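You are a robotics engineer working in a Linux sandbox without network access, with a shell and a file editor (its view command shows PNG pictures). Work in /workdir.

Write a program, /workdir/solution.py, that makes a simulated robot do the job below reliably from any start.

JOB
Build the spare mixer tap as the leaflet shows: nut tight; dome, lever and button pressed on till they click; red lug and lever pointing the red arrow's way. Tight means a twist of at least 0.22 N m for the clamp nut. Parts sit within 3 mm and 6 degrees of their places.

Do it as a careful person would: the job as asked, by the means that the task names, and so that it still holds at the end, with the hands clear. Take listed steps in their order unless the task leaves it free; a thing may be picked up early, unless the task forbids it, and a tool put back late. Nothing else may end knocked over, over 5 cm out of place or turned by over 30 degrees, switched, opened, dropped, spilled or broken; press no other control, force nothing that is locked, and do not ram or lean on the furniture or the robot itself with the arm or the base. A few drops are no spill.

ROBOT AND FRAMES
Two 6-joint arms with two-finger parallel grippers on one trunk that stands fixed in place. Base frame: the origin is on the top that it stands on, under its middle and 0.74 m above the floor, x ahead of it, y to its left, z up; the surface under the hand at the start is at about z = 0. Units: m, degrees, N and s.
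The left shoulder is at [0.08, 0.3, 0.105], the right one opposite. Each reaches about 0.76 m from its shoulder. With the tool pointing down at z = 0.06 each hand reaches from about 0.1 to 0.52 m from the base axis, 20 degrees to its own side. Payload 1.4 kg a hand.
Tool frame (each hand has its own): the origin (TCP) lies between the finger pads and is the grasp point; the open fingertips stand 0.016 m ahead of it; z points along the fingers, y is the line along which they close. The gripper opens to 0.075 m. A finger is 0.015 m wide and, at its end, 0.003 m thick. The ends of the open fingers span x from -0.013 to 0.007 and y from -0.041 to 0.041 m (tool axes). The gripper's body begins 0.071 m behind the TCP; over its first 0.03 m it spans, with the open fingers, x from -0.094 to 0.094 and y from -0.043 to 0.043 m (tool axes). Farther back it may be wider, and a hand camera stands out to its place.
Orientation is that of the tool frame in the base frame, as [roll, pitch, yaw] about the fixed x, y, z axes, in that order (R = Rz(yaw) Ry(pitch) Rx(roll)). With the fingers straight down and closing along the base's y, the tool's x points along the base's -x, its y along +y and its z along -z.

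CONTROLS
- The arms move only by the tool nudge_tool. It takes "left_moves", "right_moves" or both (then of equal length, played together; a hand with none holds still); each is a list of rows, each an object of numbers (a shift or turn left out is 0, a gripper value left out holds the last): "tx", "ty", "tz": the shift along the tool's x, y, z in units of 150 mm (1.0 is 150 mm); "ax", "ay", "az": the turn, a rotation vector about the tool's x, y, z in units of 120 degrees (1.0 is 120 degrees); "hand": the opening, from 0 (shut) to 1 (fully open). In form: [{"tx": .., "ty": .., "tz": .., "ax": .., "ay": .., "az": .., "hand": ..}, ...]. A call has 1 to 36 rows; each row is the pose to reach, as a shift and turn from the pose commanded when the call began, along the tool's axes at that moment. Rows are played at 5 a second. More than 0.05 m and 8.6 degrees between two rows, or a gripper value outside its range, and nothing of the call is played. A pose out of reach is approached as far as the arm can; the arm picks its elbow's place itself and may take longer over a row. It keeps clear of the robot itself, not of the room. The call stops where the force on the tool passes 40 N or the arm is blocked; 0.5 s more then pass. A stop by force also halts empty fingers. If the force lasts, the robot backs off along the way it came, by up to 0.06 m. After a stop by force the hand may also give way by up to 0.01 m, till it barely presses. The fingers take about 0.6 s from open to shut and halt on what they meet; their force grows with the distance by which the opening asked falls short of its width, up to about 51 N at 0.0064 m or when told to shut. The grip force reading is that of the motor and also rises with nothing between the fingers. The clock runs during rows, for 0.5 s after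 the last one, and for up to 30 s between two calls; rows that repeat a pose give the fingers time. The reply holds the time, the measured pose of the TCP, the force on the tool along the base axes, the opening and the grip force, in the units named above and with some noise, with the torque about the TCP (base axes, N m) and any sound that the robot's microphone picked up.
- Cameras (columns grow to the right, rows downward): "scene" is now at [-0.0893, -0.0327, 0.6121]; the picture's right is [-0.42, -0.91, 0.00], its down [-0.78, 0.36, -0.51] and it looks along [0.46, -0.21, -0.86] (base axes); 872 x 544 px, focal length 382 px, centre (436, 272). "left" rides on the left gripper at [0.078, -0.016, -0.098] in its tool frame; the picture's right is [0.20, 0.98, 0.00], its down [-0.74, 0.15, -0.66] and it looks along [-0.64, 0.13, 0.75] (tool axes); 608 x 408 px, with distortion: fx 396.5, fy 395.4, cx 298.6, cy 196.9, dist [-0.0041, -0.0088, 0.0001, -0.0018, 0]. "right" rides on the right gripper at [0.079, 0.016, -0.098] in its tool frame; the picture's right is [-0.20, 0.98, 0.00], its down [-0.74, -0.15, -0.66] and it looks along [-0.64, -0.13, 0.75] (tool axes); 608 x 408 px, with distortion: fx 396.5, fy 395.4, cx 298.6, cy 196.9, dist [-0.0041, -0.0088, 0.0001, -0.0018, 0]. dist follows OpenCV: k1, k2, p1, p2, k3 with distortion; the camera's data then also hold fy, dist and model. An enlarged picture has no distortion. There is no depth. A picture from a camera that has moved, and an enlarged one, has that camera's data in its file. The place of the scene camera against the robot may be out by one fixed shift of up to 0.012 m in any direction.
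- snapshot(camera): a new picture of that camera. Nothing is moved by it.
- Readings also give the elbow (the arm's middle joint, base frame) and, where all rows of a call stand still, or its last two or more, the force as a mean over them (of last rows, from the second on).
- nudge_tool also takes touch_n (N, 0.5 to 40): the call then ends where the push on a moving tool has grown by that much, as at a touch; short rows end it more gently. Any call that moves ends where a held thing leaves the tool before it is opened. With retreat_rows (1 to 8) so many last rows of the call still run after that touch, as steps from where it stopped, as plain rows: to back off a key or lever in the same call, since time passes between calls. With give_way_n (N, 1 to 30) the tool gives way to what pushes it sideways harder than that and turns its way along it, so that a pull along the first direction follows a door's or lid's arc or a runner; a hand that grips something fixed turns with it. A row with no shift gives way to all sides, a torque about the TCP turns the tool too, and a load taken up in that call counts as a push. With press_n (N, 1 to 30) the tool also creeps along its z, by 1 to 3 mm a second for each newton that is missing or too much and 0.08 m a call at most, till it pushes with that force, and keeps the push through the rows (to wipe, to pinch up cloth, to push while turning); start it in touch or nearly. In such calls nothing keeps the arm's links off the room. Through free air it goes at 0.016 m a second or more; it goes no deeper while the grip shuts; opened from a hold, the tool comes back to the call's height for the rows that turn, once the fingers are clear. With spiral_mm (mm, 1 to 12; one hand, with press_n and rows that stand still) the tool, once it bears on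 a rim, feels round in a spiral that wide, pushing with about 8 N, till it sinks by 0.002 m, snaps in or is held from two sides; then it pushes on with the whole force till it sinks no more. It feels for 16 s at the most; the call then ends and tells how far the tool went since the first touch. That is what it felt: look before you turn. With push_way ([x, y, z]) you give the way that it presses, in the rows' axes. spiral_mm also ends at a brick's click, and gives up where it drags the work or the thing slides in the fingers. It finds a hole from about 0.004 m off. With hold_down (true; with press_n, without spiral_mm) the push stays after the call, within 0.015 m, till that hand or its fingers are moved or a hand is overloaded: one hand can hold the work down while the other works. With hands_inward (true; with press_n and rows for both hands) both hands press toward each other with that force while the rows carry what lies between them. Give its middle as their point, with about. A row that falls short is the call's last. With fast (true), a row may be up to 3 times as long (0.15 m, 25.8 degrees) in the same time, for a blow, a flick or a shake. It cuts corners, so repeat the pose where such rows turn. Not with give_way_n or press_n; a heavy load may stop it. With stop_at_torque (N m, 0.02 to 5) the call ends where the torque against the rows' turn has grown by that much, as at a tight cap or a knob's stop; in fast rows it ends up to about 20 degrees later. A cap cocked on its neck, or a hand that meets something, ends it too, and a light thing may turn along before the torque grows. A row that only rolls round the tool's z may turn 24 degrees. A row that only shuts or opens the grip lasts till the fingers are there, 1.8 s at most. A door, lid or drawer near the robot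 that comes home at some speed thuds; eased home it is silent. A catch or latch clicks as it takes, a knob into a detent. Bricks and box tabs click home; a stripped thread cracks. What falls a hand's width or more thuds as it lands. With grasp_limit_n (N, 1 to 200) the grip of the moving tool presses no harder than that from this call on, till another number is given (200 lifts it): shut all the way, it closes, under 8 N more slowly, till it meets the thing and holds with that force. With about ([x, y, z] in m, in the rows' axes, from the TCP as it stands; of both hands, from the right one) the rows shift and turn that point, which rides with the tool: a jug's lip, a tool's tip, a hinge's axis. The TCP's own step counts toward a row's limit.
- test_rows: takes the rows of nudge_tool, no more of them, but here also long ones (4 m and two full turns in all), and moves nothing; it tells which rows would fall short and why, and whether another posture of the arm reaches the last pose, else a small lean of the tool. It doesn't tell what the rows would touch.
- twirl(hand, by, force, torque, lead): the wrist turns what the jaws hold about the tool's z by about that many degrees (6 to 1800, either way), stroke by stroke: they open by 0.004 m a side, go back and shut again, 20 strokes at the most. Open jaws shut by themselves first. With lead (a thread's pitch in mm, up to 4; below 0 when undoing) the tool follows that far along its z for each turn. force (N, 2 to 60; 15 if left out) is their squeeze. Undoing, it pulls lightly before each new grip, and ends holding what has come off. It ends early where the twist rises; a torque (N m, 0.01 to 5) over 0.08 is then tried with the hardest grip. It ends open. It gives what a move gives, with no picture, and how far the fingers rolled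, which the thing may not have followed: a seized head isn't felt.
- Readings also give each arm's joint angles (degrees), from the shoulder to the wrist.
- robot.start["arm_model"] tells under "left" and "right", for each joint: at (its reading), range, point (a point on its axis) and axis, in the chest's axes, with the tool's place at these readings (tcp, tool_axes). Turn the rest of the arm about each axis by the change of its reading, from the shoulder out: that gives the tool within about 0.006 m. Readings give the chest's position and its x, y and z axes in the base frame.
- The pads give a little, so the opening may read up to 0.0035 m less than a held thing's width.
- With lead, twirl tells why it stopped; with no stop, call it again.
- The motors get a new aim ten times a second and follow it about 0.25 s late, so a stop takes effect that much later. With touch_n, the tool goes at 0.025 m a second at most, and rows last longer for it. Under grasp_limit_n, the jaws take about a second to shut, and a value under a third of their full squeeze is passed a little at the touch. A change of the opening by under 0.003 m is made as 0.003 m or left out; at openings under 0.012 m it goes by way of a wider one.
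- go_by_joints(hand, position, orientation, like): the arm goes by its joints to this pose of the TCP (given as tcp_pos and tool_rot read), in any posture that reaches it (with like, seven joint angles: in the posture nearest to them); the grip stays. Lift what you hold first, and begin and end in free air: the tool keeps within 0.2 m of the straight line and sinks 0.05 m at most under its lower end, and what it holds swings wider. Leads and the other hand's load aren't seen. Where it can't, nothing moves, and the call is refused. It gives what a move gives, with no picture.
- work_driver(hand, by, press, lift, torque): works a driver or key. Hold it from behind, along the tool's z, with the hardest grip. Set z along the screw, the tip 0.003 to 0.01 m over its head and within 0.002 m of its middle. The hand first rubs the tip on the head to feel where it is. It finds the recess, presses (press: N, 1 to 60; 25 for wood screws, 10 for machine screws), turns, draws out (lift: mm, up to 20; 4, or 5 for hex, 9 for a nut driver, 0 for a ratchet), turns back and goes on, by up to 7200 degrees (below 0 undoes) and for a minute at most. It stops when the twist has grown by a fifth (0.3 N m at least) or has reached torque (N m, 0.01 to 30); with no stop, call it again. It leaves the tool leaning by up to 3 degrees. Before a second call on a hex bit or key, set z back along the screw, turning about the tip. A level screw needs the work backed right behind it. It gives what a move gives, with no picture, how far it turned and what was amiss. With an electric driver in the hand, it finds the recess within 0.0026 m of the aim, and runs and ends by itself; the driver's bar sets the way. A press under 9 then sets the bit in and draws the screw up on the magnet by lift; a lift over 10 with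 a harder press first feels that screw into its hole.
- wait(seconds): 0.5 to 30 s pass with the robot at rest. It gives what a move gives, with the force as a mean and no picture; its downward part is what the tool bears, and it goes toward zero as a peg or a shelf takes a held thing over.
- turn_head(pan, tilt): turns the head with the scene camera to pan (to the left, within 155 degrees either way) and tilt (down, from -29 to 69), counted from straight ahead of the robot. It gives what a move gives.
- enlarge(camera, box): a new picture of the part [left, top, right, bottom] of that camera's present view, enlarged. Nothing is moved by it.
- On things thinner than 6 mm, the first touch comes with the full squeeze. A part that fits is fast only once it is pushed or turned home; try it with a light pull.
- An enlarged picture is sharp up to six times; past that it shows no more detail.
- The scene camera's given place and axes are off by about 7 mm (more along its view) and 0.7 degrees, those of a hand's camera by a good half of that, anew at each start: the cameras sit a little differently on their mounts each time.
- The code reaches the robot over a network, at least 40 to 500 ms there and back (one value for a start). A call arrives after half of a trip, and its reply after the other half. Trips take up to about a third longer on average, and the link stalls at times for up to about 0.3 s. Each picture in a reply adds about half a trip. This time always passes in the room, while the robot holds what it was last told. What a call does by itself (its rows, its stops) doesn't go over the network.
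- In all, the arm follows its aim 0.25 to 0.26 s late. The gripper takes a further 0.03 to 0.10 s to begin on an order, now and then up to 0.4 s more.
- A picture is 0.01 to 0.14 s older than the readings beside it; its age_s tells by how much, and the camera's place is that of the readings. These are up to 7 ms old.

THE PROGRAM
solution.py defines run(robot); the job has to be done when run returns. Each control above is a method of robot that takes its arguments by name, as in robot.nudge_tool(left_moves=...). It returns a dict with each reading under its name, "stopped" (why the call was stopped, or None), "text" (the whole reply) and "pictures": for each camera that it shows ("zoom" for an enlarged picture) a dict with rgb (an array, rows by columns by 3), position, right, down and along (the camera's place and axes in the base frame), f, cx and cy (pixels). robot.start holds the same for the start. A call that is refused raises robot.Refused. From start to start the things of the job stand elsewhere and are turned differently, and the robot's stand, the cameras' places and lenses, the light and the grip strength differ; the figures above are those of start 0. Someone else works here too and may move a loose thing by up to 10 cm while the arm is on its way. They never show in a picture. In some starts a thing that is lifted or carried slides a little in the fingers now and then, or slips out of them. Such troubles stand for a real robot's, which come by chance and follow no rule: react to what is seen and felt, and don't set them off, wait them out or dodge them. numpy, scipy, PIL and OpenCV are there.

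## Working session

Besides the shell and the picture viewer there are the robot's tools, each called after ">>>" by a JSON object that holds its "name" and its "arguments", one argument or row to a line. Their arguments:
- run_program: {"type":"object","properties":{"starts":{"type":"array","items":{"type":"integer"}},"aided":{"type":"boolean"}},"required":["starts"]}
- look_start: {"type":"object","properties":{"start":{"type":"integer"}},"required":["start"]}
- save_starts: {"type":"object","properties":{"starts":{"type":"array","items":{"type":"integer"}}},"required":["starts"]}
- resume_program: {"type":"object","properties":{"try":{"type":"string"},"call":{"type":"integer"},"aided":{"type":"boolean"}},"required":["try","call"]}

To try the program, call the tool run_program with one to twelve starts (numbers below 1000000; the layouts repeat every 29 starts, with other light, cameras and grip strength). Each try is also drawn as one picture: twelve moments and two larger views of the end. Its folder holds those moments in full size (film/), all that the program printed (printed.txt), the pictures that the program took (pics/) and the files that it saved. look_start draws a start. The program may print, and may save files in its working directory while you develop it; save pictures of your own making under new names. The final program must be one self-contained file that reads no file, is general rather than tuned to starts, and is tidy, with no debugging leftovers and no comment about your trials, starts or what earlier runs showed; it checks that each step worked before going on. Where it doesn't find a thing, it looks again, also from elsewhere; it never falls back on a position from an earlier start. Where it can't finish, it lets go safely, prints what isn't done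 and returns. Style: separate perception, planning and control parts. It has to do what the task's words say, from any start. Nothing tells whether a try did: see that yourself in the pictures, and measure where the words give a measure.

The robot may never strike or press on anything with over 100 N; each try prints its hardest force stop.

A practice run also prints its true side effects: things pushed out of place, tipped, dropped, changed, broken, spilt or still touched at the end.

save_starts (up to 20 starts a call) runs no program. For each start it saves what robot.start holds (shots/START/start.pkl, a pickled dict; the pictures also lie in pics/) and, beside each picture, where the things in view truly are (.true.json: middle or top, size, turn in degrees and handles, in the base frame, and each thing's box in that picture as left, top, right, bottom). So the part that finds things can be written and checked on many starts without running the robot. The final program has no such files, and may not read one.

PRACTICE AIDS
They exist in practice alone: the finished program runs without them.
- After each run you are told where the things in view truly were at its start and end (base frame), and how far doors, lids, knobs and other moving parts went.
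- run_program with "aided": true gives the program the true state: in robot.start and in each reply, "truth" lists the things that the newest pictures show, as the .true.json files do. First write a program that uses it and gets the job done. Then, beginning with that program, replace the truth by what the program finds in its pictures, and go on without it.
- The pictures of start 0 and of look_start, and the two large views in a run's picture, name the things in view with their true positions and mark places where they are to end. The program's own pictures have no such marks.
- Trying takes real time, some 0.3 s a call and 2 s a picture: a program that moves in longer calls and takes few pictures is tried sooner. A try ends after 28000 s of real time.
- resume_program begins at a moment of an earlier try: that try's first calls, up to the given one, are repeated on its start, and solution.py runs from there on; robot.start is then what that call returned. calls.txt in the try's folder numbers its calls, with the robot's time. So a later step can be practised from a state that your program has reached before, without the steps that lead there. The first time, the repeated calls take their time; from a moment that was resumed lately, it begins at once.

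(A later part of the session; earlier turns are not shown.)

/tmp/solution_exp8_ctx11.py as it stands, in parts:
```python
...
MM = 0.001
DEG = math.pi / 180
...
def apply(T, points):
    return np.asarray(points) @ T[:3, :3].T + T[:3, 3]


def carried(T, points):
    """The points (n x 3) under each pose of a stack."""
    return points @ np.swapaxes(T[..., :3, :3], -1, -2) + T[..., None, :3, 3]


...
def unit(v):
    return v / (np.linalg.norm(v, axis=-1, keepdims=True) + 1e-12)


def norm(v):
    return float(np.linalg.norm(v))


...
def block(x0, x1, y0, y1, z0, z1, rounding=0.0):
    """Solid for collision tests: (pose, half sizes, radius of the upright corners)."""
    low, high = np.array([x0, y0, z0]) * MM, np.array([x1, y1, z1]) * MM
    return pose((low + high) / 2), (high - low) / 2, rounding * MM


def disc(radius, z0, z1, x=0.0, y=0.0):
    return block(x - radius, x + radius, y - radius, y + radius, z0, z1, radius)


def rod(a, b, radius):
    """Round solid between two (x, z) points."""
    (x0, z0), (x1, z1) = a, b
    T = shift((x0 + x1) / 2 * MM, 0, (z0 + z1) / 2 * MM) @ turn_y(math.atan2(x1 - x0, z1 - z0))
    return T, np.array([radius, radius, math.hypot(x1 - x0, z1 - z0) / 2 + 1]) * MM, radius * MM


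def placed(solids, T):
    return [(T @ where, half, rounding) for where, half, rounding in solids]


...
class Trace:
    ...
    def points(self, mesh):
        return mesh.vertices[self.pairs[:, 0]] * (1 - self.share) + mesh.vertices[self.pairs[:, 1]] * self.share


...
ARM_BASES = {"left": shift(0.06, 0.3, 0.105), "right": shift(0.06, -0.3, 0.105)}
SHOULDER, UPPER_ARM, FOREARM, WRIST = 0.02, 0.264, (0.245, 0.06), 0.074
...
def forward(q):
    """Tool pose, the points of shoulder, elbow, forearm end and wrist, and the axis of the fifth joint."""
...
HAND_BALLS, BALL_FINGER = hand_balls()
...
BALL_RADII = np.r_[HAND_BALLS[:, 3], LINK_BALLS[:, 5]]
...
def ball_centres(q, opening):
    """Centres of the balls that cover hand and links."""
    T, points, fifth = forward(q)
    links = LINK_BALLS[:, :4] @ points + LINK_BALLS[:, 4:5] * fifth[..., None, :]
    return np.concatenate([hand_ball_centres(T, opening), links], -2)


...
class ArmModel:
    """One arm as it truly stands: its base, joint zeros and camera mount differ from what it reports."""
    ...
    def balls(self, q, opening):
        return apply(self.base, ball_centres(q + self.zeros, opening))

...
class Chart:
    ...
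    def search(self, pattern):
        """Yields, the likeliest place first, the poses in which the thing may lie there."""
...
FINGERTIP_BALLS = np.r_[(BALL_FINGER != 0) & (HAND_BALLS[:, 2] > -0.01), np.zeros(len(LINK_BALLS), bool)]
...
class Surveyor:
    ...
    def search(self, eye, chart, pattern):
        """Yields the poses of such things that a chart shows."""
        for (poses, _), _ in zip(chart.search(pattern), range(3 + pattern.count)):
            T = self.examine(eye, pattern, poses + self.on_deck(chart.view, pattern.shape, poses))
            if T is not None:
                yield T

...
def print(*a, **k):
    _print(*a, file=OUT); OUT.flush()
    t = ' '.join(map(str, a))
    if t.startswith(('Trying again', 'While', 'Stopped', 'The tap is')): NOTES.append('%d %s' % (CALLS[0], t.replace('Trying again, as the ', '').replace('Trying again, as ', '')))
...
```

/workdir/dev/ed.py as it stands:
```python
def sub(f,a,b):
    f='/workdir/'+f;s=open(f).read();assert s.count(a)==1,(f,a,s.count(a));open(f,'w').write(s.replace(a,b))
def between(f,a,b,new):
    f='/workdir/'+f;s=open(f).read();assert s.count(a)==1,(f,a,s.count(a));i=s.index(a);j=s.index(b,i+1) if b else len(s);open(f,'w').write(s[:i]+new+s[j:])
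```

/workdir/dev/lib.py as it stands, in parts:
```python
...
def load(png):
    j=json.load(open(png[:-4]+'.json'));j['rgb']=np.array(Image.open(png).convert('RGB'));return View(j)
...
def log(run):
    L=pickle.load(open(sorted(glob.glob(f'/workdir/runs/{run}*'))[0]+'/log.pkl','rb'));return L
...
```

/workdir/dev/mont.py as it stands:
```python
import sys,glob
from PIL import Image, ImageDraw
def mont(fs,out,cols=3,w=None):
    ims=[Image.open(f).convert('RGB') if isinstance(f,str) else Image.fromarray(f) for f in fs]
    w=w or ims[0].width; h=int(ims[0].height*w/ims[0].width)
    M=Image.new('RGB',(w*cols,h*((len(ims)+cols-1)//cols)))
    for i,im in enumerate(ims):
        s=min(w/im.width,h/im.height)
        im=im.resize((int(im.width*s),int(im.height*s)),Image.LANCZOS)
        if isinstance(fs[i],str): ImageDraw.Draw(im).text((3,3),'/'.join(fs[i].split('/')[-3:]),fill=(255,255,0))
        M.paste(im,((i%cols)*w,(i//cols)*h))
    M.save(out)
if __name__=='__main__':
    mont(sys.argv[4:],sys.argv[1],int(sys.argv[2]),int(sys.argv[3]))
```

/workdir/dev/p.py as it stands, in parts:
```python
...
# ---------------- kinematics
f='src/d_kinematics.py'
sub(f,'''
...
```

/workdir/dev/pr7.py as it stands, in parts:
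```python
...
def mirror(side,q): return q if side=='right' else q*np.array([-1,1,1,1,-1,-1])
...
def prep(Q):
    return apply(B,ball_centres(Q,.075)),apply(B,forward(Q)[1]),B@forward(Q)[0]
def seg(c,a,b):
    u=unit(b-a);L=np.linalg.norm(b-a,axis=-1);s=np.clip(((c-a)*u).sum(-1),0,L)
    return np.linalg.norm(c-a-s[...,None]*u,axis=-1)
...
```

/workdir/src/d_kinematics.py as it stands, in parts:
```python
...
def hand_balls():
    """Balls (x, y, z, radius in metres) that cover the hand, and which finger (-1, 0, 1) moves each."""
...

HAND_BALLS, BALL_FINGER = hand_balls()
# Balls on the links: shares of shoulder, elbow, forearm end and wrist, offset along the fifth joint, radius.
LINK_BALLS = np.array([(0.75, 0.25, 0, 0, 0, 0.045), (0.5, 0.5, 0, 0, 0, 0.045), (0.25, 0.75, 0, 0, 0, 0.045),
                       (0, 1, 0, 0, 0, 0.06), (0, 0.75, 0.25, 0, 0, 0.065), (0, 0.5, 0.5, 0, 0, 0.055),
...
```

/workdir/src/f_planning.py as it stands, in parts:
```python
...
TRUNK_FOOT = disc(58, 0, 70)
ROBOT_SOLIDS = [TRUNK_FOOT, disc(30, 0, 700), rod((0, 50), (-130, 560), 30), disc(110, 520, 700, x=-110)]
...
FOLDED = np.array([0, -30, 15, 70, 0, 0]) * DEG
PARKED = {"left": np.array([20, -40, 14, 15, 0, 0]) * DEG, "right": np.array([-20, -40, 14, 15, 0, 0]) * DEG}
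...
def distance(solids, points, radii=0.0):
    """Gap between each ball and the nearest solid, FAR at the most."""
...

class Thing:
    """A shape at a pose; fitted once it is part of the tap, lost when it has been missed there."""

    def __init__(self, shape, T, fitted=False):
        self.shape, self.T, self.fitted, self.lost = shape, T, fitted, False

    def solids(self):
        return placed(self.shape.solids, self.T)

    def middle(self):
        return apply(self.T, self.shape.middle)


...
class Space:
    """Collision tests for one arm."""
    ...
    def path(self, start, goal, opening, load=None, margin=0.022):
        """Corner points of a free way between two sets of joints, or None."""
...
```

```bash
cd /workdir; grep -n "def rod" -A8 src/*.py; grep -n "ROBOT_SOLIDS\|BARRED\|TRUNK_FOOT\|ARM_FOOT" src/*.py; ls shots | tr '\n' ' '; ls dev/*.py | tr '\n' ' '; cat dev/fake.py | head -60
```

```text
src/b_shapes.py:18:def rod(a, b, radius):
src/b_shapes.py-19-    """Round solid between two (x, z) points."""
src/b_shapes.py-20-    (x0, z0), (x1, z1) = a, b
src/b_shapes.py-21-    T = shift((x0 + x1) / 2 * MM, 0, (z0 + z1) / 2 * MM) @ turn_y(math.atan2(x1 - x0, z1 - z0))
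src/b_shapes.py-22-    return T, np.array([radius, radius, math.hypot(x1 - x0, z1 - z0) / 2 + 1]) * MM, radius * MM
src/b_shapes.py-23-
src/b_shapes.py-24-
src/b_shapes.py-25-def placed(solids, T):
src/b_shapes.py-26-    return [(T @ where, half, rounding) for where, half, rounding in solids]
src/f_planning.py:8:TRUNK_FOOT = disc(58, 0, 70)
src/f_planning.py:9:ROBOT_SOLIDS = [TRUNK_FOOT, disc(30, 0, 700), rod((0, 50), (-130, 560), 30), disc(110, 520, 700, x=-110)]
src/f_planning.py:10:ARM_FOOT = [disc(55, -105, 40), block(-38, 38, -102, 102, -105, -95)]
src/f_planning.py:12:BARRED = ([solid for base in ARM_BASES.values() for solid in placed([disc(67, -105, 50)], base)], [disc(42, 0, 700)])
src/f_planning.py:81:        return [solid for arm in self.arms.values() for solid in placed(ARM_FOOT, arm.base)]
src/f_planning.py:87:        return ROBOT_SOLIDS + self.walls + [solid for thing in self.things if thing not in without
src/f_planning.py:98:        return [(pose(centre), np.full(3, r), r) for centre, r in balls] + placed(ARM_FOOT, self.arms[side].base)
src/f_planning.py:198:        for solids, points, some in ((self.column, centres, hand), (BARRED[0], told, hand), (BARRED[1], told, links)):
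src/i_survey.py:44:        chart.hide_robot([TRUNK_FOOT] + [solid for hand in hands for solid in self.room.arm_solids(hand.side, hand.q())])
0 1 10 11 12 13 14 15 16 17 18 19 2 20 21 22 23 24 25 26 27 28 3 4 5 6 7 8 9 dev/bias.py dev/board1.py dev/board2.py dev/brdz.py dev/brdz2.py dev/brdz3.py dev/ca1.py dev/ca2.py dev/ca3.py dev/col1.py dev/common.py dev/ctl0.py dev/det1.py dev/det2.py dev/do1.py dev/ed.py dev/errm.py dev/exp1.py dev/exp10.py dev/exp2.py dev/exp3.py dev/exp4.py dev/exp5.py dev/exp6.py dev/exp7.py dev/exp8.py dev/exp8s.py dev/fake.py dev/fing.py dev/fing2.py dev/fing3.py dev/hooks.py dev/hs1.py dev/id1.py dev/id2.py dev/it2.py dev/k0.py dev/kin.py dev/lib.py dev/lv1.py dev/lv2.py dev/lv3.py dev/lv4.py dev/mats.py dev/mkcal.py dev/mkset.py dev/mksp.py dev/mont.py dev/oor.py dev/oor2.py dev/oor3.py dev/p.py dev/pathb.py dev/plan1.py dev/pr1.py dev/pr2.py dev/pr3.py dev/pr4.py dev/pr5.py dev/pr6.py dev/pr7.py dev/pre.py dev/q.py dev/rep.py dev/selfc.py dev/selfc2.py dev/show.py dev/shp1.py dev/shp2.py dev/shp3.py dev/shp4.py dev/shp5.py dev/slips.py dev/sup1.py dev/t.py dev/v.py dev/wall1.py dev/why.py dev/why2.py dev/why3.py dev/why4.py from lib import *
class FakeRig:
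    def __init__(self,s):
        self.d=pickle.load(open(f'/workdir/dev/set/{s}.pkl','rb'));self.s=s;self.big={};self.at=(-10,57);self.count=0
        self.truth=[thing_of(t) for t in self.d['truth']];e=self.d['views'][self.at];self.lenses={'scene':View(dict(e['j'],rgb=e['whole']))}
    def call(self,name,**a):
        if name=='turn_head':
            self.at=min(self.d['views'],key=lambda k:abs(k[0]-a['pan'])*(1 if k[0]==-10 else .3 if abs(a['pan']+10)>5 else 9));return
        e=self.d['views'][self.at];j=e['j'];self.count+=1
        if name=='snapshot':return dict(pictures=dict(scene=dict(j,rgb=e['whole'])))
        if self.at not in self.big:self.big[self.at]=cv2.imread(f'/workdir/dev/set/{self.s}_{self.at[0]}.jpg')[:,:,::-1]
        l,t,r,b=a['box'];n=e['n'];k=872/(r-l);c=self.big[self.at][t*n:b*n,l*n:r*n]
        im=cv2.resize(c,(872,round((b-t)*k)),interpolation=cv2.INTER_AREA if k<n else cv2.INTER_CUBIC)
        return dict(pictures=dict(zoom=dict(j,rgb=im,f=j['f']*k,fy=j['f']*im.shape[0]/(b-t),cx=(j['cx']-l)*k,cy=(j['cy']-t)*im.shape[0]/(b-t))))
    picture=Rig.picture
def true_head(s):
    rig=FakeRig(s);h=Head(rig);board=[t for t in rig.truth if t.shape is BOARD][0]
    for rough in (True,False):
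        v=h.picture(apply(board.T,BOARD.skin));seen,fit=sight_board(v,board,[],rough);h.errors[h.angles]=inv(v.told)@board.T@inv(seen)
    return rig,h
```

```bash
cd /workdir; cat dev/plan1.py | head -40; cat > /tmp/e.py <<'EOF'
import sys;sys.path.insert(0,'dev')
from ed import *
f='src/f_planning.py'
between(f,'ROBOT_SOLIDS = [','SCENE_EYE =','''ROBOT_SOLIDS = [TRUNK_FOOT, rod((0, 50), (-130, 560), 30), disc(110, 520, 700, x=-110)]
ARM_FOOT = [disc(55, -105, 40), block(-38, 38, -102, 102, -105, -95)]
# The robot's controller, which goes by its readings, keeps the arms out of these and each hand off its upper arm.
BARRED = [TRUNK_FOOT, rod((0, 50), (-130, 560), 40)] + [
    solid for base in ARM_BASES.values() for solid in placed([block(-40, 40, -114, 114, -105, -39)], base)]
UPPER_ARM_GAP = 0.055
''')
between(f,'        centres, told = self.arm.balls','    def load_gap','''        centres, told, hand = self.arm.balls(q, opening), ball_centres(q, opening), slice(len(HAND_BALLS))
        gaps = np.min([distance(self.solids, centres, BALL_RADII), centres[..., 2] - BALL_RADII,
                       distance(BARRED, apply(ARM_BASES[self.arm.side], told), BALL_RADII)], axis=0)
        shoulder, elbow = np.moveaxis(forward(q)[1][..., None, :2, :], -2, 0)
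        way, reach = (elbow - shoulder) / UPPER_ARM, told[..., hand, :] - shoulder
        aside = reach - way * np.clip((reach * way).sum(-1, keepdims=True), 0, UPPER_ARM)
        gaps[..., hand] = np.min([gaps[..., hand], distance(self.column, centres[..., hand, :], BALL_RADII[hand]),
                                  np.linalg.norm(aside, axis=-1) - BALL_RADII[hand] - UPPER_ARM_GAP], axis=0)
        return gaps

''')
EOF
python /tmp/e.py; sed -n 5,16p src/f_planning.py; cd dev; cat > pr8.py <<'EOF'
from lib import *
free,bad=pickle.load(open('/tmp/probes.pkl','rb'))
sp={s:Space(ArmModel(s,np.eye(4)),ROBOT_SOLIDS,[]) for s in ARM_BASES}
def g(s,q):
    x=sp[s].gaps(q,.075);c=sp[s].arm.balls(q,.075);x[np.isclose(x,c[:,2]-BALL_RADII)]=1;return x.min()*1e3,x.argmin()
b=np.array([g(x[0],x[1]) for x in bad]);f=np.array([g(*x) for x in free])
print(np.percentile(b[:,0],[0,10,50,75,90,95,99,100]).round(),(f[:,0]<2).mean(),np.percentile(f[:,0],[0,1,5,10]).round())
for i in np.argsort(-b[:,0])[:14]:print(bad[i][0],(bad[i][1]/DEG).round(),b[i].round())
for k,q in (('fold',FOLDED),('park',PARKED['right'])):print(k,g('right',q))
EOF
python pr8.py
```

```text
from lib import *
def make_room(st):
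    room=Room();room.things=layout(st);room.board=room.all(BOARD)[0];room.board.fitted=True
    for s in PARKED: room.arms[s]=ArmModel(s,np.eye(4))
    x,y,d=max(pickle.load(open('/workdir/dev/mats.pkl','rb'))[st],key=lambda b:b[0]+.1*-b[1]);ts=[np.array([-y,x])@t.middle()[:2] for t in room.things];c=(max(ts)+min(ts))/2
    room.set_mat(np.array([(x,y,d),(-y,x,-c-.6),(-x,-y,-d-.81),(y,-x,c-.6)],float))
    if st==0:room.things.append(Thing(RING,shift(.134,-.377)))
    if st==4:
        sp=room.all(SPOUT)[0];sp.T=pose((.432,-.342,.021))@turn_z(-120*DEG)@turn_x(-90*DEG)@pose((-.0855,0,-.063))
    return room
def hl(T):
    z=T[:3,2];y=T[:3,1];return round(math.degrees(math.atan2(-y[0],y[1]))),round(math.degrees(math.asin(-T[2,0])))
if __name__=='__main__':
  t0=time.time();steps=leaflet_steps();print([len(s.grasps.T) for s in steps],time.time()-t0)
  for st in map(int,sys.argv[1:]):
    room=make_room(st);board=room.board.T;out=[];t0=time.time()
    for i,step in enumerate(steps):
        c=room.all(step.shape)
        if not c: out.append('-');room.things.append(Thing(step.shape,board@shift(z=step.home),True));continue
        th=c[0];txt=''
        for leg in range(3):
            p=plan_carry(room,th,step,dict(left=0,right=0))
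            if not np.isfinite(p.cost): txt+='NONE';break
            txt+='%s%d/%.1f'%(p.side[0].upper(),hl(th.T@step.grasps.T[p.grasp])[1],p.cost)
            if p.spot is None:break
            th.T=p.spot;txt+='>'
        th.T=board@shift(z=step.home);th.fitted=True
        if step.shape is SPOUT and np.isfinite(p.cost):
            c=fitting_costs(room.space(p.side,[th]),step,board,step.grasps.T[[p.grasp]],step.grasps.width[[p.grasp]])[0]
            th.T=th.T@turn_z(step.yaws[c.argmin()]);y=best_spout_yaw(room,th,steps[i+1:]);txt+='[%d'%round(wrap(step.yaws[c.argmin()])/DEG)
            for k in range(4):
                if abs(wrap(yaw_of(inv(board)@th.T)-y))<.02:break
                arc=next(swivel_arcs(room,th,y),None)
                if arc is None:txt+=' NOARC';break
                m,g,n,side=max(plan_swivel(room.space(s,[th]),arc,step.grasps.T,step.grasps.width,step.grasps.cost/3)+(s,) for s in room.arms)
                if not np.isfinite(m):txt+=' NOSW';break
                th.T=arc[n-1];txt+=' %s%d'%(side[0],round(yaw_of(inv(board)@th.T)/DEG))
            txt+=']'
        if step.shape is NUT:txt+='(%s)'%','.join('%d'%round(plan_stroke(room.space(s,[th]),th.T,step.grasps)[1]/DEG) for s in room.arms)
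        out.append(step.shape.name[:4]+':'+txt)
# ======================================================================================

FAR = 0.05
TRUNK_FOOT = disc(58, 0, 70)
ROBOT_SOLIDS = [TRUNK_FOOT, rod((0, 50), (-130, 560), 30), disc(110, 520, 700, x=-110)]
ARM_FOOT = [disc(55, -105, 40), block(-38, 38, -102, 102, -105, -95)]
# The robot's controller, which goes by its readings, keeps the arms out of these and each hand off its upper arm.
BARRED = [TRUNK_FOOT, rod((0, 50), (-130, 560), 40)] + [
    solid for base in ARM_BASES.values() for solid in placed([block(-40, 40, -114, 114, -105, -39)], base)]
UPPER_ARM_GAP = 0.055
SCENE_EYE = np.array([-0.09, -0.02, 0.61])
FOLDED = np.array([0, -30, 15, 70, 0, 0]) * DEG
[-60. -31. -10.  -7.  -4.  -3.   0.   2.] 0.3179738562091503 [-46. -30. -20. -13.]
right [-53. -31.  58.  65.  38.  92.] [ 2. 43.]
right [ 86. -21.  57.  51.  25.  87.] [ 2. 43.]
right [ 42. -38.  60.  62.  32. 100.] [ 1. 56.]
right [83. 27. -2. 52. -1. 93.] [0. 0.]
right [46. -6. 44. 71.  7. 36.] [ 0. 22.]
right [ 42. -46.  57.  64.  20.  96.] [-0. 43.]
right [25. -2. 46. 69. 22. 34.] [-0. 22.]
right [  9. -35.  58.  67.  34.  85.] [-0. 43.]
right [ 89.  -2.  38.  59.  -6. -10.] [-0. 21.]
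left [ 48. -32.  60.  58.   6. -71.] [-1. 18.]
right [ 53. -25.  51.  65.   6. -45.] [-1.  7.]
right [-58. -30.  57.  62.  25. -76.] [-1. 18.]
right [ 78.  36.  -7.  19.  15. -16.] [-1. 11.]
right [80. 16. 28. 72. -0. -3.] [-1. 21.]
fold (np.float64(50.0), np.int64(0))
park (np.float64(44.558929204940796), np.int64(67))
```

```bash
cd /workdir/dev; cat >> pr8.py <<'EOF'
import collections
for k,c in collections.Counter(f[f[:,0]<-8,1].astype(int)).most_common(8):
    x=b[b[:,1]==k,0];print(k,c,np.percentile(f[(f[:,1]==k),0],[0,5]).round(),len(x),np.percentile(x,[0,50,90,100]).round() if len(x) else '')
EOF
python pr8.py | tail -8; (python plan1.py $(seq 0 14) > /tmp/a.txt &  python plan1.py $(seq 15 28) > /tmp/b.txt; wait); cat /tmp/a.txt /tmp/b.txt | cut -c1-220
```

```text
66 216 [-46. -29.] 56 [-47. -23. -13.  -4.]
65 193 [-44. -24.] 104 [-48. -23. -12.  -4.]
76 28 [-27. -21.] 21 [-45. -31. -21. -15.]
72 2 [-39. -38.] 2 [-60. -51. -43. -42.]
22 2 [-13.  -7.] 17 [-16.  -8.  -2.   0.]
15 1 [-9. -6.] 2 [-11.  -9.  -8.  -8.]
28 1 [-8. -6.] 9 [-12.  -8.  -6.  -6.]
0 1 [-11.   5.] 11 [-13.  -9.  -4.   0.]
[254, 126, 612, 679, 612, 638, 684, 648, 316, 612] 0.45864105224609375
0 gask:L35/1.3 deck:R25/1.3 bear:R20/1.1 spou:R10/1.0[-130 r-30] bear:NONE cart:R40/3.7>R25/0.6 clam:R15/0.0(50,130) dome:R15/0.1 leve:R20/0.3 butt:R-30/4.6 9s
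1 gask:L25/1.2 deck:L25/0.9 bear:L20/1.1 spou:R37/3.8[-100 r0] bear:R45/1.6 cart:L20/0.4 clam:L15/0.0(130,50) dome:L15/0.2 leve:L20/0.3 butt:L20/0.4 4s
2 gask:L25/1.8 deck:L30/1.4 bear:L30/1.6 spou:L24/1.7[-70 r-30] bear:L15/0.3 cart:L15/1.7 clam:L15/0.0(130,80) dome:L35/0.7 leve:L30/0.9 butt:L20/0.4 7s
3 gask:L25/1.2 deck:L25/0.9 bear:L20/1.1 spou:R15/1.7[-60 r0] bear:R40/1.1 cart:L20/0.5 clam:R30/0.5(140,80) dome:L25/0.3 leve:R-15/3.5>L25/0.4 butt:L20/0.4 7s
4 gask:L25/1.2 deck:L25/0.9 bear:R30/1.1 spou:R0/1.1[110 l17 r-30] bear:L15/0.3 cart:R40/0.9 clam:R45/1.3(140,100) dome:R35/0.7 leve:L20/0.2 butt:R35/0.8 8s
5 gask:L25/1.3 deck:L25/1.0 bear:L20/1.2 spou:R38/1.3[-170 r-54 r0] bear:R40/1.1 cart:L25/0.9 clam:R45/1.7(140,70) dome:L30/0.9 leve:L20/0.2 butt:L20/0.6 6s
6 gask:L30/1.1 deck:L30/0.9 bear:R-15/2.8 spou:R21/1.3[60 r0] bear:R20/0.3 cart:R20/0.4 clam:R15/0.0(100,140) dome:R15/0.1 leve:R15/2.5>R15/0.3 butt:R20/0.4 7s
7 gask:L25/1.2 deck:L25/0.9 bear:L35/1.3 spou:R15/1.6[-50 r30] bear:L15/0.3 cart:L30/0.5 clam:L15/0.1(130,60) dome:L10/0.4 leve:R30/0.8 butt:R30/0.6 7s
8 gask:L0/5.1>L30/1.4 deck:L15/1.1 bear:L25/1.9 spou:R38/0.8[-90 r8 l30] bear:R20/0.4 cart:R15/3.3>R30/1.1 clam:R15/0.0(130,120) dome:R25/0.3 leve:R20/0.5 butt:L25/0.5 9s
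9 gask:R25/1.3 deck:L35/1.2 bear:R30/2.1 spou:R38/0.2[-10 r0] bear:R10/0.4 cart:R20/0.2 clam:R15/0.0(60,140) dome:R15/0.1 leve:R15/2.6>R20/0.3 butt:R20/0.4 6s
10 gask:L-10/1.5 deck:L25/1.0 bear:R25/1.1 spou:R15/0.6[-80 r0] bear:L45/1.8 cart:R40/4.1 clam:L15/0.0(130,120) dome:R25/0.3 leve:R25/0.3 butt:L20/0.4 6s
11 gask:L25/1.1 deck:L10/2.0 bear:R25/1.1 spou:R30/0.2[0] bear:R15/0.3 cart:R45/4.0>L20/0.1 clam:L-15/2.9(130,140) dome:R15/0.1 leve:R-25/2.4 butt:R20/0.5 6s
12 gask:L20/4.3>L30/1.4 deck:L-5/3.8>L25/1.0 bear:R-20/3.1 spou:R6/2.9[170 l23 l0] bear:L-15/1.7 cart:R15/1.4 clam:R15/0.0(110,130) - leve:R20/0.5 butt:R45/1.7 8s
13 gask:L25/1.3 deck:L25/1.1 bear:L20/1.2 spou:R22/4.4>L-5/1.1[100 l23 r0] bear:L15/0.3 cart:R-10/3.4>L25/0.8 clam:L15/0.1(130,60) dome:L25/0.4 leve:L20/0.5 butt:R45/2.5 10s
14 gask:L25/1.9 deck:L25/1.4 bear:L20/1.2 spou:R30/0.3[-10 l0] bear:L30/0.6 cart:L20/0.4 clam:L15/0.0(140,80) dome:L15/0.1 leve:L30/3.0>L20/0.2 butt:L20/0.5 6s
[254, 126, 612, 679, 612, 638, 684, 648, 316, 612] 0.462752103805542
15 gask:L20/1.4 deck:L25/0.8 bear:L20/1.1 spou:R10/0.9[-120 r0] bear:R15/0.3 cart:R20/1.3 clam:R20/0.1(120,90) dome:R20/0.1 leve:L20/0.8 butt:L25/0.6 5s
16 gask:L25/1.3 deck:L25/1.0 bear:L20/1.1 spou:L-1/0.6[-70 r0] bear:L15/0.3 cart:R10/2.7>L20/0.5 clam:L20/0.2(130,100) dome:L15/0.1 leve:R0/3.1>L20/0.3 butt:R35/0.9 6s
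17 gask:L25/1.1 deck:L20/1.2 bear:L25/1.1 spou:R10/1.5[70 r0] bear:R15/0.3 cart:R20/0.6 clam:R15/0.1(130,140) dome:R15/0.1 leve:R20/0.4 butt:L35/1.3 4s
18 gask:L25/1.4 deck:L25/1.1 bear:L20/1.2 spou:R38/1.3[-160 r-46 r0] bear:R35/0.8 cart:R30/3.7>R45/1.2 clam:R40/0.9(130,80) dome:R40/0.9 leve:L20/0.2 butt:R40/1.1 5s
19 gask:L20/4.7>L30/1.4 deck:L10/2.3 bear:R20/1.1 spou:R10/1.0[-90 r-8 r0] bear:R15/0.3 cart:R40/1.4 clam:R-25/2.1(100,100) dome:L35/0.8 leve:R-10/4.5>L25/0.3 butt:R25/0.7 8s
20 gask:L-15/2.0 deck:L25/0.9 bear:R25/1.2 spou:R30/0.6[60 l-30] bear:R-15/1.6 cart:R10/2.6>R20/0.5 clam:R20/0.1(140,100) dome:R20/0.1 leve:R25/0.3 butt:L20/0.4 10s
21 gask:L-20/3.5 deck:L20/0.9 bear:R20/1.1 spou:R1/1.1[40 r0] bear:R15/0.3 cart:L25/0.4 clam:R20/0.1(120,90) dome:R20/0.1 leve:R-25/2.7 butt:R45/1.7 6s
22 gask:L5/4.9>L30/1.4 deck:L25/0.8 bear:R25/1.2 spou:R52/4.2[0] bear:R15/0.3 cart:R20/0.6 clam:NONE(130,110) dome:R20/0.2 leve:R20/0.2 butt:L25/0.5 14s
23 gask:L-10/1.6 deck:L25/0.9 bear:R25/1.1 spou:R38/1.1[-140 r-8 r0] bear:R25/0.4 cart:L10/2.9>R30/0.4 clam:R25/0.2(130,100) dome:L15/0.1 leve:R10/2.8>L30/0.5 butt:R30/0.6 9s
24 gask:L25/1.2 deck:L25/0.9 bear:R25/1.1 spou:R-3/2.6[-30 l0] bear:R40/1.6 cart:L20/0.5 clam:L15/0.1(140,110) dome:L15/0.1 leve:L35/1.0 butt:L20/0.5 7s
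25 gask:L30/1.3 deck:R25/0.9 bear:R-10/4.7 spou:R38/0.9[-110 r-24 l0] bear:R15/0.3 cart:R15/0.7 clam:R15/0.1(80,140) dome:R10/0.2 leve:R20/0.2 butt:R20/0.4 5s
26 gask:L20/4.1>L30/1.4 deck:L5/3.6>L25/1.0 bear:R20/1.3 spou:R15/1.1[-70 r0] bear:L25/0.4 cart:R15/2.4>R25/0.3 clam:L15/0.1(140,90) dome:R20/0.2 - butt:R25/0.5 8s
27 gask:L25/1.4 deck:L25/1.1 bear:L10/1.3 spou:R17/1.3[-140 r-16 r0] bear:L20/0.4 cart:L20/0.5 clam:L35/0.6(130,80) dome:R40/1.1 leve:L25/0.3 butt:L35/1.0 6s
28 gask:L25/1.3 deck:L25/0.9 bear:L20/1.1 spou:R38/1.2[-150 r-16 r0] bear:R25/0.6 cart:R30/0.5 clam:R30/0.4(140,90) dome:R30/0.4 leve:R10/2.6>L25/0.4 butt:L25/0.5 8s
```

```bash
cd /workdir/dev; cat > pr9.py <<'EOF'
exec(open('pr7.py').read().split("names=")[0])
from scipy.optimize import minimize
free2=[];P_=pickle.load(open('/workdir/runs/023_start0/probes.pkl','rb'));import re
for side,Q,t in P_:
    m=re.search(r'\(row (\d+): ([^;]*); short by ([\d.]+) m and ([\d.]+)',t)
    if m and 'body' in m.group(2) and int(m.group(1))>9 and float(m.group(4))<8 and float(m.group(3))<.012: free2.append(mirror(side,Q[int(m.group(1))-2]))
dM=prep((np.array(free2)+Bd)/2)
names='hx hy btop upper ux tr foot cx cy cz cr tip root'.split()
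tips=FINGERTIP_BALLS;root=np.r_[(BALL_FINGER!=0),np.zeros(10,bool)]&~tips
def parts(p,d):
    hx,hy,bt,up,ux,tr,fr,cx,cy,cz,cr,et,er=p;c,pts,T=d
    R=BALL_RADII+tips*et*MM+root*er*MM;c=c.copy();c[:,65]=c[:,66]=carried(T,np.array([[cx,cy,cz]])*MM)[:,0];R[65:67]=cr*MM
    box=[s for b in ARM_BASES.values() for s in placed([block(-hx,hx,-hy,hy,-105,bt)],b)]
    a=pts[:,0,None];a=a+unit(pts[:,1,None]-a)*ux*MM
    return [distance(box,c[:,:nh],R[:nh]),seg(c[:,:nh],a,pts[:,1,None])-R[:nh]-up*MM,
      distance([rod((-15,50),(-170,560),tr)],c,R),distance([disc(fr,0,70)],c,R)]
def gap(p,d): return np.min([g.min(1) for g in parts(p,d)],0)*1e3
def res(p): return np.r_[gap(p,dM),np.minimum(gap(p,dF),0)*.6,(p[-2:])*.3]
p=np.array([34,108,-45,49,1,36,50,75,19,-134,23,1,1.])
r=least_squares(res,p,diff_step=.01,loss='soft_l1',f_scale=3,max_nfev=30,x_scale=5);p=r.x
print(dict(zip(names,p.round(1).tolist())))
P=parts(p,dM);g=np.array([x.min(1) for x in P])*1e3;k=g.argmin(0)
for j,n in enumerate('box upper trunk foot'.split()):
    print(n,(k==j).sum(),np.percentile(g[j,k==j],[0,10,25,50,75,90,100]).round())
    bl=P[j].argmin(1)
    for b in np.unique(bl[k==j]):
        x=g[j,(k==j)&(bl==b)]
        if len(x)>5:print('    ',b,len(x),np.percentile(x,[0,25,50,75,100]).round())
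print('free',np.percentile(gap(p,dF),[0,1,3,10]).round())
EOF
python pr9.py
```

```text
{'hx': 27.6, 'hy': 102.7, 'btop': -51.2, 'upper': 39.9, 'ux': -5.5, 'tr': 31.3, 'foot': 42.4, 'cx': 75.1, 'cy': 19.4, 'cz': -133.4, 'cr': 31.3, 'tip': 5.1, 'root': 7.9}
box 142 [-13.  -5.  -3.   0.   4.   5.  12.]
     0 29 [-13.  -3.  -1.   2.   8.]
     8 7 [-3. -2.  0.  2. 11.]
     22 30 [-13.  -4.  -2.   3.  12.]
     23 6 [-4. -0.  0.  1.  8.]
upper 260 [-7. -3. -2. -0.  2.  4.  9.]
     8 9 [-2. -2.  0.  1.  2.]
     14 8 [-3. -1. -1. -0.  1.]
     18 17 [-1.  1.  1.  3.  4.]
     19 6 [-5. -2. -1. -1.  0.]
     24 7 [-2. -0.  0.  0.  1.]
     30 16 [-4. -3. -2. -1.  2.]
     33 6 [-4. -3. -1. -1.  1.]
     36 11 [-3. -2. -0.  0.  2.]
     40 13 [-3. -0.  2.  3.  7.]
     42 6 [-2. -1. -0.  0.  1.]
     43 8 [-0.  3.  4.  5.  7.]
     65 110 [-7. -2.  0.  3.  9.]
trunk 33 [-22.  -7.  -3.   1.   4.   6.  13.]
     76 16 [-8. -4.  1.  3.  6.]
foot 15 [-9. -8. -4.  0.  3.  6.  8.]
free [-10.  -2.   1.   5.]
```

```bash
cd /workdir; cat > /tmp/e.py <<'EOF'
import sys;sys.path.insert(0,'dev')
from ed import *
f='src/f_planning.py'
between(f,"# The robot's controller, which",'SCENE_EYE =','''BARRED = [TRUNK_FOOT, rod((-15, 50), (-170, 560), 39)] + [
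    solid for base in ARM_BASES.values() for solid in placed([block(-37, 37, -112, 112, -105, -42)], base)]
''')
between(f,'        centres, told, hand = self.arm.balls','    def load_gap','''        centres, hand = self.arm.balls(q, opening), slice(len(HAND_BALLS))
        gaps = np.min([distance(self.solids, centres, BALL_RADII), centres[..., 2] - BALL_RADII,
                       barred_gaps(self.arm.side, q, opening)], axis=0)
        gaps[..., hand] = np.minimum(gaps[..., hand], distance(self.column, centres[..., hand, :], BALL_RADII[hand]))
        return gaps

''')
sub(f,'''class Thing:
    """A shape''','''def barred_gaps(side, q, opening):
    """Gap of each ball to where the robot's controller, which goes by its readings, does not let it come: near
    the trunk, the arms' feet and the arm's own upper link."""
    (T, points, _), centres, hand = forward(q), ball_centres(q, opening), slice(len(HAND_BALLS))
    centres[..., CAMERA_BALLS, :] = carried(T, np.array([(75, 19 if side == "right" else -19, -133)]) * MM)
    gaps = distance(BARRED, apply(ARM_BASES[side], centres), BALL_RADII)
    way, reach = np.diff(points[..., :2, :], axis=-2) / UPPER_ARM, centres[..., hand, :] - points[..., :1, :]
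    aside = reach - way * np.clip((reach * way).sum(-1, keepdims=True), 0, UPPER_ARM)
    gaps[..., hand] = np.minimum(gaps[..., hand], np.linalg.norm(aside, axis=-1) - BALL_RADII[hand] - 0.05)
    return gaps


class Thing:
    """A shape''')
sub('src/d_kinematics.py','''HAND_BALLS, BALL_FINGER = hand_balls()
''','''HAND_BALLS, BALL_FINGER = hand_balls()
CAMERA_BALLS = np.flatnonzero(HAND_BALLS[:, 0] > 0.08)
''')
EOF
python /tmp/e.py; cd dev; python pr8.py | sed -n '1,6p;16,40p'; python plan1.py 0 22 25 6 8 12 21 11
```

```text
[-50. -11.  -4.  -2.   0.   2.   5.   7.] 0.12908496732026145 [-29. -10.  -3.   1.]
right [-53. -31.  58.  65.  38.  92.] [ 7. 43.]
right [ 42. -38.  60.  62.  32. 100.] [ 6. 56.]
right [24. -9. 46. 74. 18. 24.] [ 5. 22.]
right [ 45.   9.  37.  77.  -1. -15.] [ 5. 65.]
right [ 42. -46.  57.  64.  20.  96.] [ 5. 43.]
fold (np.float64(50.0), np.int64(0))
park (np.float64(47.558927834033966), np.int64(67))
66 16 [-28.  -8.] 8 [-23.  -9.  -2.   2.]
65 13 [-22.  -4.] 109 [-28.  -3.   0.   5.]
76 10 [-17. -11.] 23 [-35. -18. -10.  -6.]
22 3 [-11.  -3.] 30 [-18.  -6.  -1.   5.]
0 3 [-9.  2.] 26 [-16.  -6.  -1.   2.]
72 2 [-29. -28.] 2 [-50. -41. -33. -32.]
21 1 [-9.  2.] 8 [-12.  -4.  -0.   1.]
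43 1 [-12.   2.] 14 [-17.  -2.   5.   7.]
[254, 126, 612, 679, 612, 638, 684, 648, 316, 612] 0.7163619995117188
0 gask:L35/1.3 deck:R25/1.1 bear:R20/1.1 spou:R10/1.0[-130 r-30] bear:R-30/2.9 cart:R40/3.7>R25/0.6 clam:R15/0.0(50,130) dome:R15/0.1 leve:R20/0.3 butt:L40/2.3 11s
22 gask:L20/4.3>L30/1.4 deck:L25/0.8 bear:R25/1.2 spou:R52/4.2[0] bear:R15/0.3 cart:R20/0.6 clam:R-35/5.1(130,110) dome:R20/0.2 leve:R20/0.2 butt:L25/0.5 6s
25 gask:L30/1.3 deck:R25/0.9 bear:R-5/2.1 spou:R38/0.9[-110 r-24 l0] bear:R15/0.3 cart:R15/0.7 clam:R15/0.1(80,140) dome:R10/0.2 leve:R20/0.2 butt:R20/0.4 6s
6 gask:L30/1.1 deck:L30/0.9 bear:R-10/1.8 spou:R21/1.3[60 r0] bear:R20/0.3 cart:R20/0.4 clam:R15/0.0(100,140) dome:R15/0.1 leve:R15/2.5>R15/0.3 butt:R20/0.4 7s
8 gask:L10/4.8>L30/1.4 deck:L20/0.9 bear:L25/1.5 spou:R38/0.8[-90 r8 l30] bear:R20/0.4 cart:R10/3.3>R30/1.1 clam:R15/0.0(130,120) dome:R25/0.3 leve:R20/0.5 butt:L25/0.5 10s
12 gask:L20/1.3 deck:L5/3.5>L25/1.0 bear:R-10/2.0 spou:R6/2.9[170 l23 l0] bear:L-15/1.7 cart:R15/1.4 clam:R15/0.0(110,130) - leve:R20/0.5 butt:R45/1.7 6s
21 gask:L-20/3.5 deck:L25/0.9 bear:R20/1.1 spou:R1/1.1[40 r0] bear:R15/0.3 cart:L25/0.4 clam:R20/0.1(120,90) dome:R20/0.1 leve:R-25/2.7 butt:R45/1.7 6s
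11 gask:L25/1.1 deck:L15/1.1 bear:R25/1.1 spou:R30/0.2[0] bear:R15/0.3 cart:R45/4.0>L20/0.1 clam:L-15/2.9(130,140) dome:R15/0.1 leve:R-25/2.4 butt:R20/0.4 6s
```

```bash
cd /workdir; grep -n "butt\|Trying\|While\|== survey\|forget" runs/022_start57/out.txt | tail -32 | cut -c1-200; echo; grep -n "\[3[78][0-9] \|\[40[0-9] \|Trying" runs/022_start56/out.txt | cut -c1-220 | head -40
```

```text
386:[407 663s] front button 0.24 34 [457.21 -62.97  -3.2 ] 0 0 [-1.67 -2.38 -3.26  0.02  0.1  -0.  ]
387:   forget button [458.88 -60.59   0.05]
396:== survey [421 676s] lack ['button'] 612 193
444:Trying again, as the button was not found.
446:[470 743s] ontap button 0.13 25 [  0.09  -0.11 162.78   0.06  -0.12 178.82]
447:   truth lever button [0.469, -0.06, 0.005] -25.0 0 [0.0, 0.011]
448:[471 743s] front button 0.00 0 [458.88 -60.59   0.05] 0 0 [0. 0. 0. 0. 0. 0.]
449:[473 743s] front button 0.00 0 [624. 332.   0.] 0 0 [0. 0. 0. 0. 0. 0.]
450:[474 743s] front button 0.27 33 [237.92 115.8   38.21] -0 0 [-2.1  -5.92 -2.69 -0.09 -0.08 -0.  ]
451:== survey [474 743s] lack ['button'] 573 165
483:== survey [529 912s] lack ['button'] 423 10
484:Trying again, as the button was not found.
486:[539 919s] ontap button 0.13 26 [  0.06   0.   162.79   0.01  -0.01 178.82]
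487:[540 919s] front button 0.00 0 [458.88 -60.59   0.05] 0 0 [0. 0. 0. 0. 0. 0.]
488:[542 919s] front button 0.00 0 [624. 332.   0.] 0 0 [0. 0. 0. 0. 0. 0.]
489:[543 919s] front button 0.22 39 [245.59 120.18  42.52] 0 0 [ 2.78 -1.54  1.62 -0.31 -0.11  0.  ]
490:== survey [543 919s] lack ['button'] 589 179
522:== survey [599 1087s] lack ['button'] 437 4
523:Trying again, as the button was not found.
525:[609 1094s] ontap button 0.14 28 [  0.04   0.06 162.78  -0.03   0.06 178.82]
526:[610 1094s] front button 0.00 0 [458.88 -60.59   0.05] 0 0 [0. 0. 0. 0. 0. 0.]
527:[612 1094s] front button 0.20 35 [244.22 119.81  44.75] 0 0 [ 1.4  -1.91  3.85 -0.29 -0.16  0.  ]
528:[613 1094s] front button 0.00 0 [624. 332.   0.] 0 0 [0. 0. 0. 0. 0. 0.]
529:== survey [613 1094s] lack ['button'] 592 179
560:== survey [670 1260s] lack ['button'] 430 9
561:Trying again, as the button was not found.
563:[680 1268s] ontap button 0.16 31 [  0.04   0.05 162.79  -0.04   0.01 178.82]
564:[681 1268s] front button 0.00 0 [458.88 -60.59   0.05] 0 0 [0. 0. 0. 0. 0. 0.]
565:[683 1268s] front button 0.00 0 [624. 332.   0.] 0 0 [0. 0. 0. 0. 0. 0.]
566:[684 1268s] front button 0.17 30 [236.65 115.02  40.38] -0 0 [ 2.22 -3.9  -0.52 -0.24 -0.14 -0.  ]
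567:== survey [684 1268s] lack ['button'] 585 172
597:<run_path>.Missing: the button was not found

360:[370 648s]   tapfit 0.73 92 [ 2.33 -1.01  1.94  0.03  0.07 -0.  ]
361:[370 648s] held 0.70 230 [-0.04 -0.    0.05 -0.11 -0.02 -0.11]
362:[370 648s] tap 1 [ 2.3  -1.    1.94  0.03  0.07 -0.  ] True
363:   [371 650s] lower to 161.4 lag -2.1 miss [ 1.16 -0.26 -2.11 -0.04  0.03 -0.1 ] F [ 1.  -0.2  0.3] M [0.   0.01 0.  ] op 49.8 56.6
364:   [373 652s] settled miss [ 0.26 -0.04 -1.12 -0.04  0.03  0.  ] F [ 0.  -0.6 -0.3] M [ 0.01  0.   -0.01] op 49.8 57.4
365:   [374 654s] lower to 139.9 lag -1.1 miss [ 0.39 -0.4  -1.12 -0.16  0.02 -0.07] F [ 0.2  0.7 -0.2] M [-0.02  0.   -0.01] op 49.8 56.4
366:   [375 656s] lower to 127.9 lag 6.7 miss [-0.36  0.06  6.63  0.5  -0.25 -0.02] F [0.4 0.2 2. ] M [0. 0. 0.] op 49.8 56.6
367:   [376 657s] bear [2.5] at 127.9 lag 0.8 miss [-1.36 -1.07 -5.86 -0.46  0.48  0.13] F [ 0.3 -0.6 -0.3] M [0.03 0.   0.01] op 49.8 56.8
368:   [377 659s] lower to 116.4 lag 1.3 miss [-0.87  0.07  1.25  0.29 -0.02  0.25] F [ 0.1  0.4 -0.3] M [-0.03  0.01  0.02] op 49.8 56.5
369:   [378 661s] bear [2.5] at 116.4 lag 0.4 miss [-1.18 -1.15 -0.89  0.16  0.15  0.32] F [-0.1  0.4 -1. ] M [ 0.02 -0.03  0.  ] op 49.8 56.8
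371:   [379 663s] push 9 miss [-2.56 -0.99 -3.38 -0.25  0.26  0.37] F [0.6 0.7 9.4] M [-0.04  0.    0.03] op 49.8 56.9
372:   [380 665s] push 14 miss [-3.58 -2.55 -5.63 -0.75  0.59  0.56] F [-0.3  0.9 13.4] M [-0.03  0.02  0.  ] op 49.8 56.7
373:  [381 666.9] stopped in row 5 (right hand): the arm was blocked; the commanded pose is now the measured one stops so far: 1 | stopped in row 5 (right hand): the arm was blocked; the commanded pose is now the measure
374:Trying again, as the right arm was stopped: stopped in row 5 (right hand): the arm was blocked; the commanded pose is now the measured one.
375:  [382 667.8] None stops so far: 1
376:  [383 669.7] None stops so far: 1
377:  [384 673.2] None stops so far: 1
378:  [385 676.5] None stops so far: 1
379:   [385 676s] travel miss [ 6.04  5.89  9.99 -1.68  0.43  0.36] F [-0.9  1.1  0.2] M [ 0.06 -0.01  0.  ] op 49.8 56.7
380:[387 676s] front board 0.98 318 [332.38 191.07  -0.25] 174 0 [ 0.16  0.09 -0.25 -0.04 -0.06 -0.03]
381:== survey [388 676s] lack [] 330 32
382:  [389 681.7] None stops so far: 1
405:  [400 696.1] None stops so far: 1
406:   [400 696s] lower to 128.1 lag 5.4 miss [-1.28 -0.08  5.35  0.41 -0.44 -0.27] F [ 0.3  1.4 -0.6] M [-0.05  0.01  0.01] op 49.8 56.8
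407:  [401 697.8] None stops so far: 1
408:   [401 698s] bear [2.5] at 128.1 lag 0.4 miss [-1.38 -1.1  -4.98 -0.7  -0.1  -0.13] F [-0.3  0.7 -0.2] M [ 0.01 -0.05 -0.04] op 49.8 56.5
409:  [402 699.5] None stops so far: 1
410:   [402 700s] lower to 116.6 lag 1.2 miss [-0.98  0.04  1.15 -0.07 -0.6  -0.1 ] F [ 0.7 -0.4  0.1] M [0.03 0.03 0.01] op 49.8 56.8
411:  [403 701.2] None stops so far: 1
412:   [403 701s] bear [2.5] at 116.6 lag -0.3 miss [-0.9  -0.99 -1.48 -0.29 -0.21 -0.09] F [-2.  -2.9  0.3] M [ 0.07 -0.02 -0.04] op 49.8 57.2
414:  [404 703.3] None stops so far: 1
415:   [404 703s] push 9 miss [-2.69 -0.92 -3.07 -0.46  0.07 -0.05] F [1.2 1.2 8.7] M [-0.05  0.06  0.  ] op 49.8 56.6
416:  [405 705.2] None stops so far: 1
417:   [405 705s] push 14 miss [-4.01 -2.28 -5.61 -1.16  0.47  0.17] F [ 0.8  0.4 11.6] M [ 0.05 -0.02  0.01] op 49.8 57.2
418:  [406 707.4] stopped in row 5 (right hand): the arm was blocked; the commanded pose is now the measured one stops so far: 2 | stopped in row 5 (right hand): the arm was blocked; the commanded pose is now the measure
419:Trying again, as the right arm was stopped: stopped in row 5 (right hand): the arm was blocked; the commanded pose is now the measured one.
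420:  [407 708.4] None stops so far: 2
421:  [408 710.2] None stops so far: 2
422:  [409 714.8] None stops so far: 2
423:   [409 715s] travel miss [-2.95 -5.08  2.58 -0.59  0.52  0.38] F [0.  0.2 0. ] M [-0.03  0.04 -0.01] op 49.8 56.5
```

```bash
cd /workdir; grep -n "button" runs/022_start57/out.txt | head -8 | cut -c1-160; sed -n 376,396p runs/022_start57/out.txt | cut -c1-170;  sed -n 423,470p runs/022_start56/out.txt | grep -v "stops so far" | cut -c1-150 | grep "==\|push\|Try\|click\|snap"; cd dev; cat show.py; python - <<'EOF'
from lib import *
L=log('022_start57')
print([(e['n'],e.get('side')) for e in L if 'pic' in e and (e['n']<30 or 400<e['n']<470)])
EOF
```

```text
13:[17 10s] front button 0.99 135 [462.05 -60.9   -3.45] 0 0 [ 3.05  0.1  -3.45 -0.06  0.01  0.  ]
386:[407 663s] front button 0.24 34 [457.21 -62.97  -3.2 ] 0 0 [-1.67 -2.38 -3.26  0.02  0.1  -0.  ]
387:   forget button [458.88 -60.59   0.05]
396:== survey [421 676s] lack ['button'] 612 193
444:Trying again, as the button was not found.
446:[470 743s] ontap button 0.13 25 [  0.09  -0.11 162.78   0.06  -0.12 178.82]
447:   truth lever button [0.469, -0.06, 0.005] -25.0 0 [0.0, 0.011]
448:[471 743s] front button 0.00 0 [458.88 -60.59   0.05] 0 0 [0. 0. 0. 0. 0. 0.]
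   [393 646s] fingers miss [ 0.26 -0.7  -0.72  0.07  0.03 -0.17] F [-0.7  0.1  1.5] M [-0.04 -0.02 -0.01] op 35.2 49.9
   [395 651s] travel miss [ 0.44 -0.4   0.26  0.16 -0.09  0.1 ] F [ 0.8  0.5 -0.4] M [-0.01 -0.03  0.  ] op 35.2 49.9
[396 651s] held 0.80 261 [-0.15 -0.24 -1.07  0.21  0.42  0.36]
   [397 653s] lower to 0.0 lag -0.6 miss [-0.66 -0.26 -0.6  -0.17 -0.07  0.13] F [-0.7 -0.2  2.4] M [-0.04  0.01 -0.03] op 35.2 49.7
   [398 655s] bear [3.] at 0.0 lag -0.7 miss [-0.56 -0.45 -0.69 -0.15  0.02  0.05] F [-0.5  0.5  4.9] M [-0.08  0.03  0.01] op 35.2 49.2
   [400 656s] fingers miss [-0.01 -0.71 -1.27 -0.16  0.23  0.03] F [-1.  -0.4  2.7] M [-0.05 -0.09  0.01] op 51.0 0.0
   [402 663s] travel miss [-0.7  -1.03  0.98  0.   -0.22 -0.29] F [ 0.  -0.2 -0.4] M [-0.02  0.02 -0.01] op 51.3 0.0
[404 663s] front board 0.96 287 [303.03 121.48  -0.19] -179 0 [ 0.2   0.04 -0.19 -0.08 -0.09 -0.05]
[406 663s] front spout stand 0.10 40 [ 525.05 -133.86    0.03] -109 0 [-8.9   3.86  0.03 -0.16 -0.07  2.47]
   forget spout stand [ 533.95 -137.72    0.  ]
[407 663s] front button 0.24 34 [457.21 -62.97  -3.2 ] 0 0 [-1.67 -2.38 -3.26  0.02  0.1  -0.  ]
   forget button [458.88 -60.59   0.05]
[408 663s] front lever 0.88 320 [ 192.08 -197.16   -4.12] 60 0 [ 2.64 -1.67 -3.43  0.26  0.39 -0.38]
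[409 663s] front spout stand 0.42 158 [449.3   26.64   6.35] -92 2 [ 5.3   5.64  6.35 -1.54 -0.3  -2.48]
[410 663s] front spout stand 0.44 177 [ 439.4  -185.16    9.5 ] 85 1 [-4.6   5.84  9.5   0.19 -1.28 -5.28]
[411 663s] front spout stand 0.20 80 [ 466.26 -539.16    4.2 ] -6 0 [ 13.59 -14.47   4.2   -0.37  -0.15   1.09]
[412 663s] front spout stand 0.10 40 [ 233.76 -519.08    1.63] -60 0 [-5.74 -7.5   1.63  0.25 -0.09 -0.13]
[415 670s] board 0.64 232 [-2.52 -0.34  2.05  0.07 -0.16  0.12]
[416 670s] front spout stand 0.64 236 [449.14  27.04   5.92] -96 1 [ 8.14  3.04  5.92 -0.12  0.77 -5.58]
[419 673s] board 0.62 278 [ 1.12  4.78 -1.7   0.09  0.06 -0.05]
== survey [421 676s] lack ['button'] 612 193
== survey [420 728s] lack [] 334 30
== [420 728s] dome [153.6  -19.11  -0.03] left 0.1 379 None
"""show.py out cols width run:name ... ; name = call number (fit picture if there is one, else raw with r prefix)"""
import sys,glob,cv2
from mont import mont
ims=[]
for a in sys.argv[4:]:
    run,ns=a.split(':')
    for n in ns.split(','):
        d=glob.glob(f'/workdir/runs/{run}')[0]
        f=sorted(glob.glob(f'{d}/pics/{int(n[1:])+1:03d}_*.png')) if n[0]=='r' else sorted(glob.glob(f'{d}/film/*'))[int(n[1:]):] if n[0]=='f' else sorted(glob.glob(f'{d}/fit_{n.zfill(3)}*'))
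        ims.append(cv2.imread(f[0])[:,:,::-1].copy())
mont(ims,sys.argv[1],int(sys.argv[2]),int(sys.argv[3]))
[(4, 'scene'), (5, 'scene'), (6, 'scene'), (7, 'scene'), (8, 'scene'), (9, 'scene'), (10, 'scene'), (11, 'scene'), (12, 'scene'), (13, 'scene'), (14, 'scene'), (15, 'scene'), (16, 'scene'), (17, 'scene'), (18, 'scene'), (19, 'scene'), (20, 'scene'), (21, 'scene'), (24, 'left'), (26, 'left'), (28, 'left'), (403, 'scene'), (404, 'scene'), (405, 'scene'), (406, 'scene'), (407, 'scene'), (408, 'scene'), (409, 'scene'), (410, 'scene'), (411, 'scene'), (412, 'scene'), (414, 'scene'), (415, 'scene'), (416, 'scene'), (418, 'scene'), (419, 'scene'), (421, 'scene'), (424, 'left'), (430, 'left'), (435, 'left'), (436, 'right'), (440, 'left'), (441, 'right'), (443, 'left'), (444, 'right'), (459, 'scene'), (460, 'scene'), (461, 'scene'), (462, 'scene'), (463, 'scene'), (465, 'scene'), (467, 'scene'), (469, 'scene')]
```

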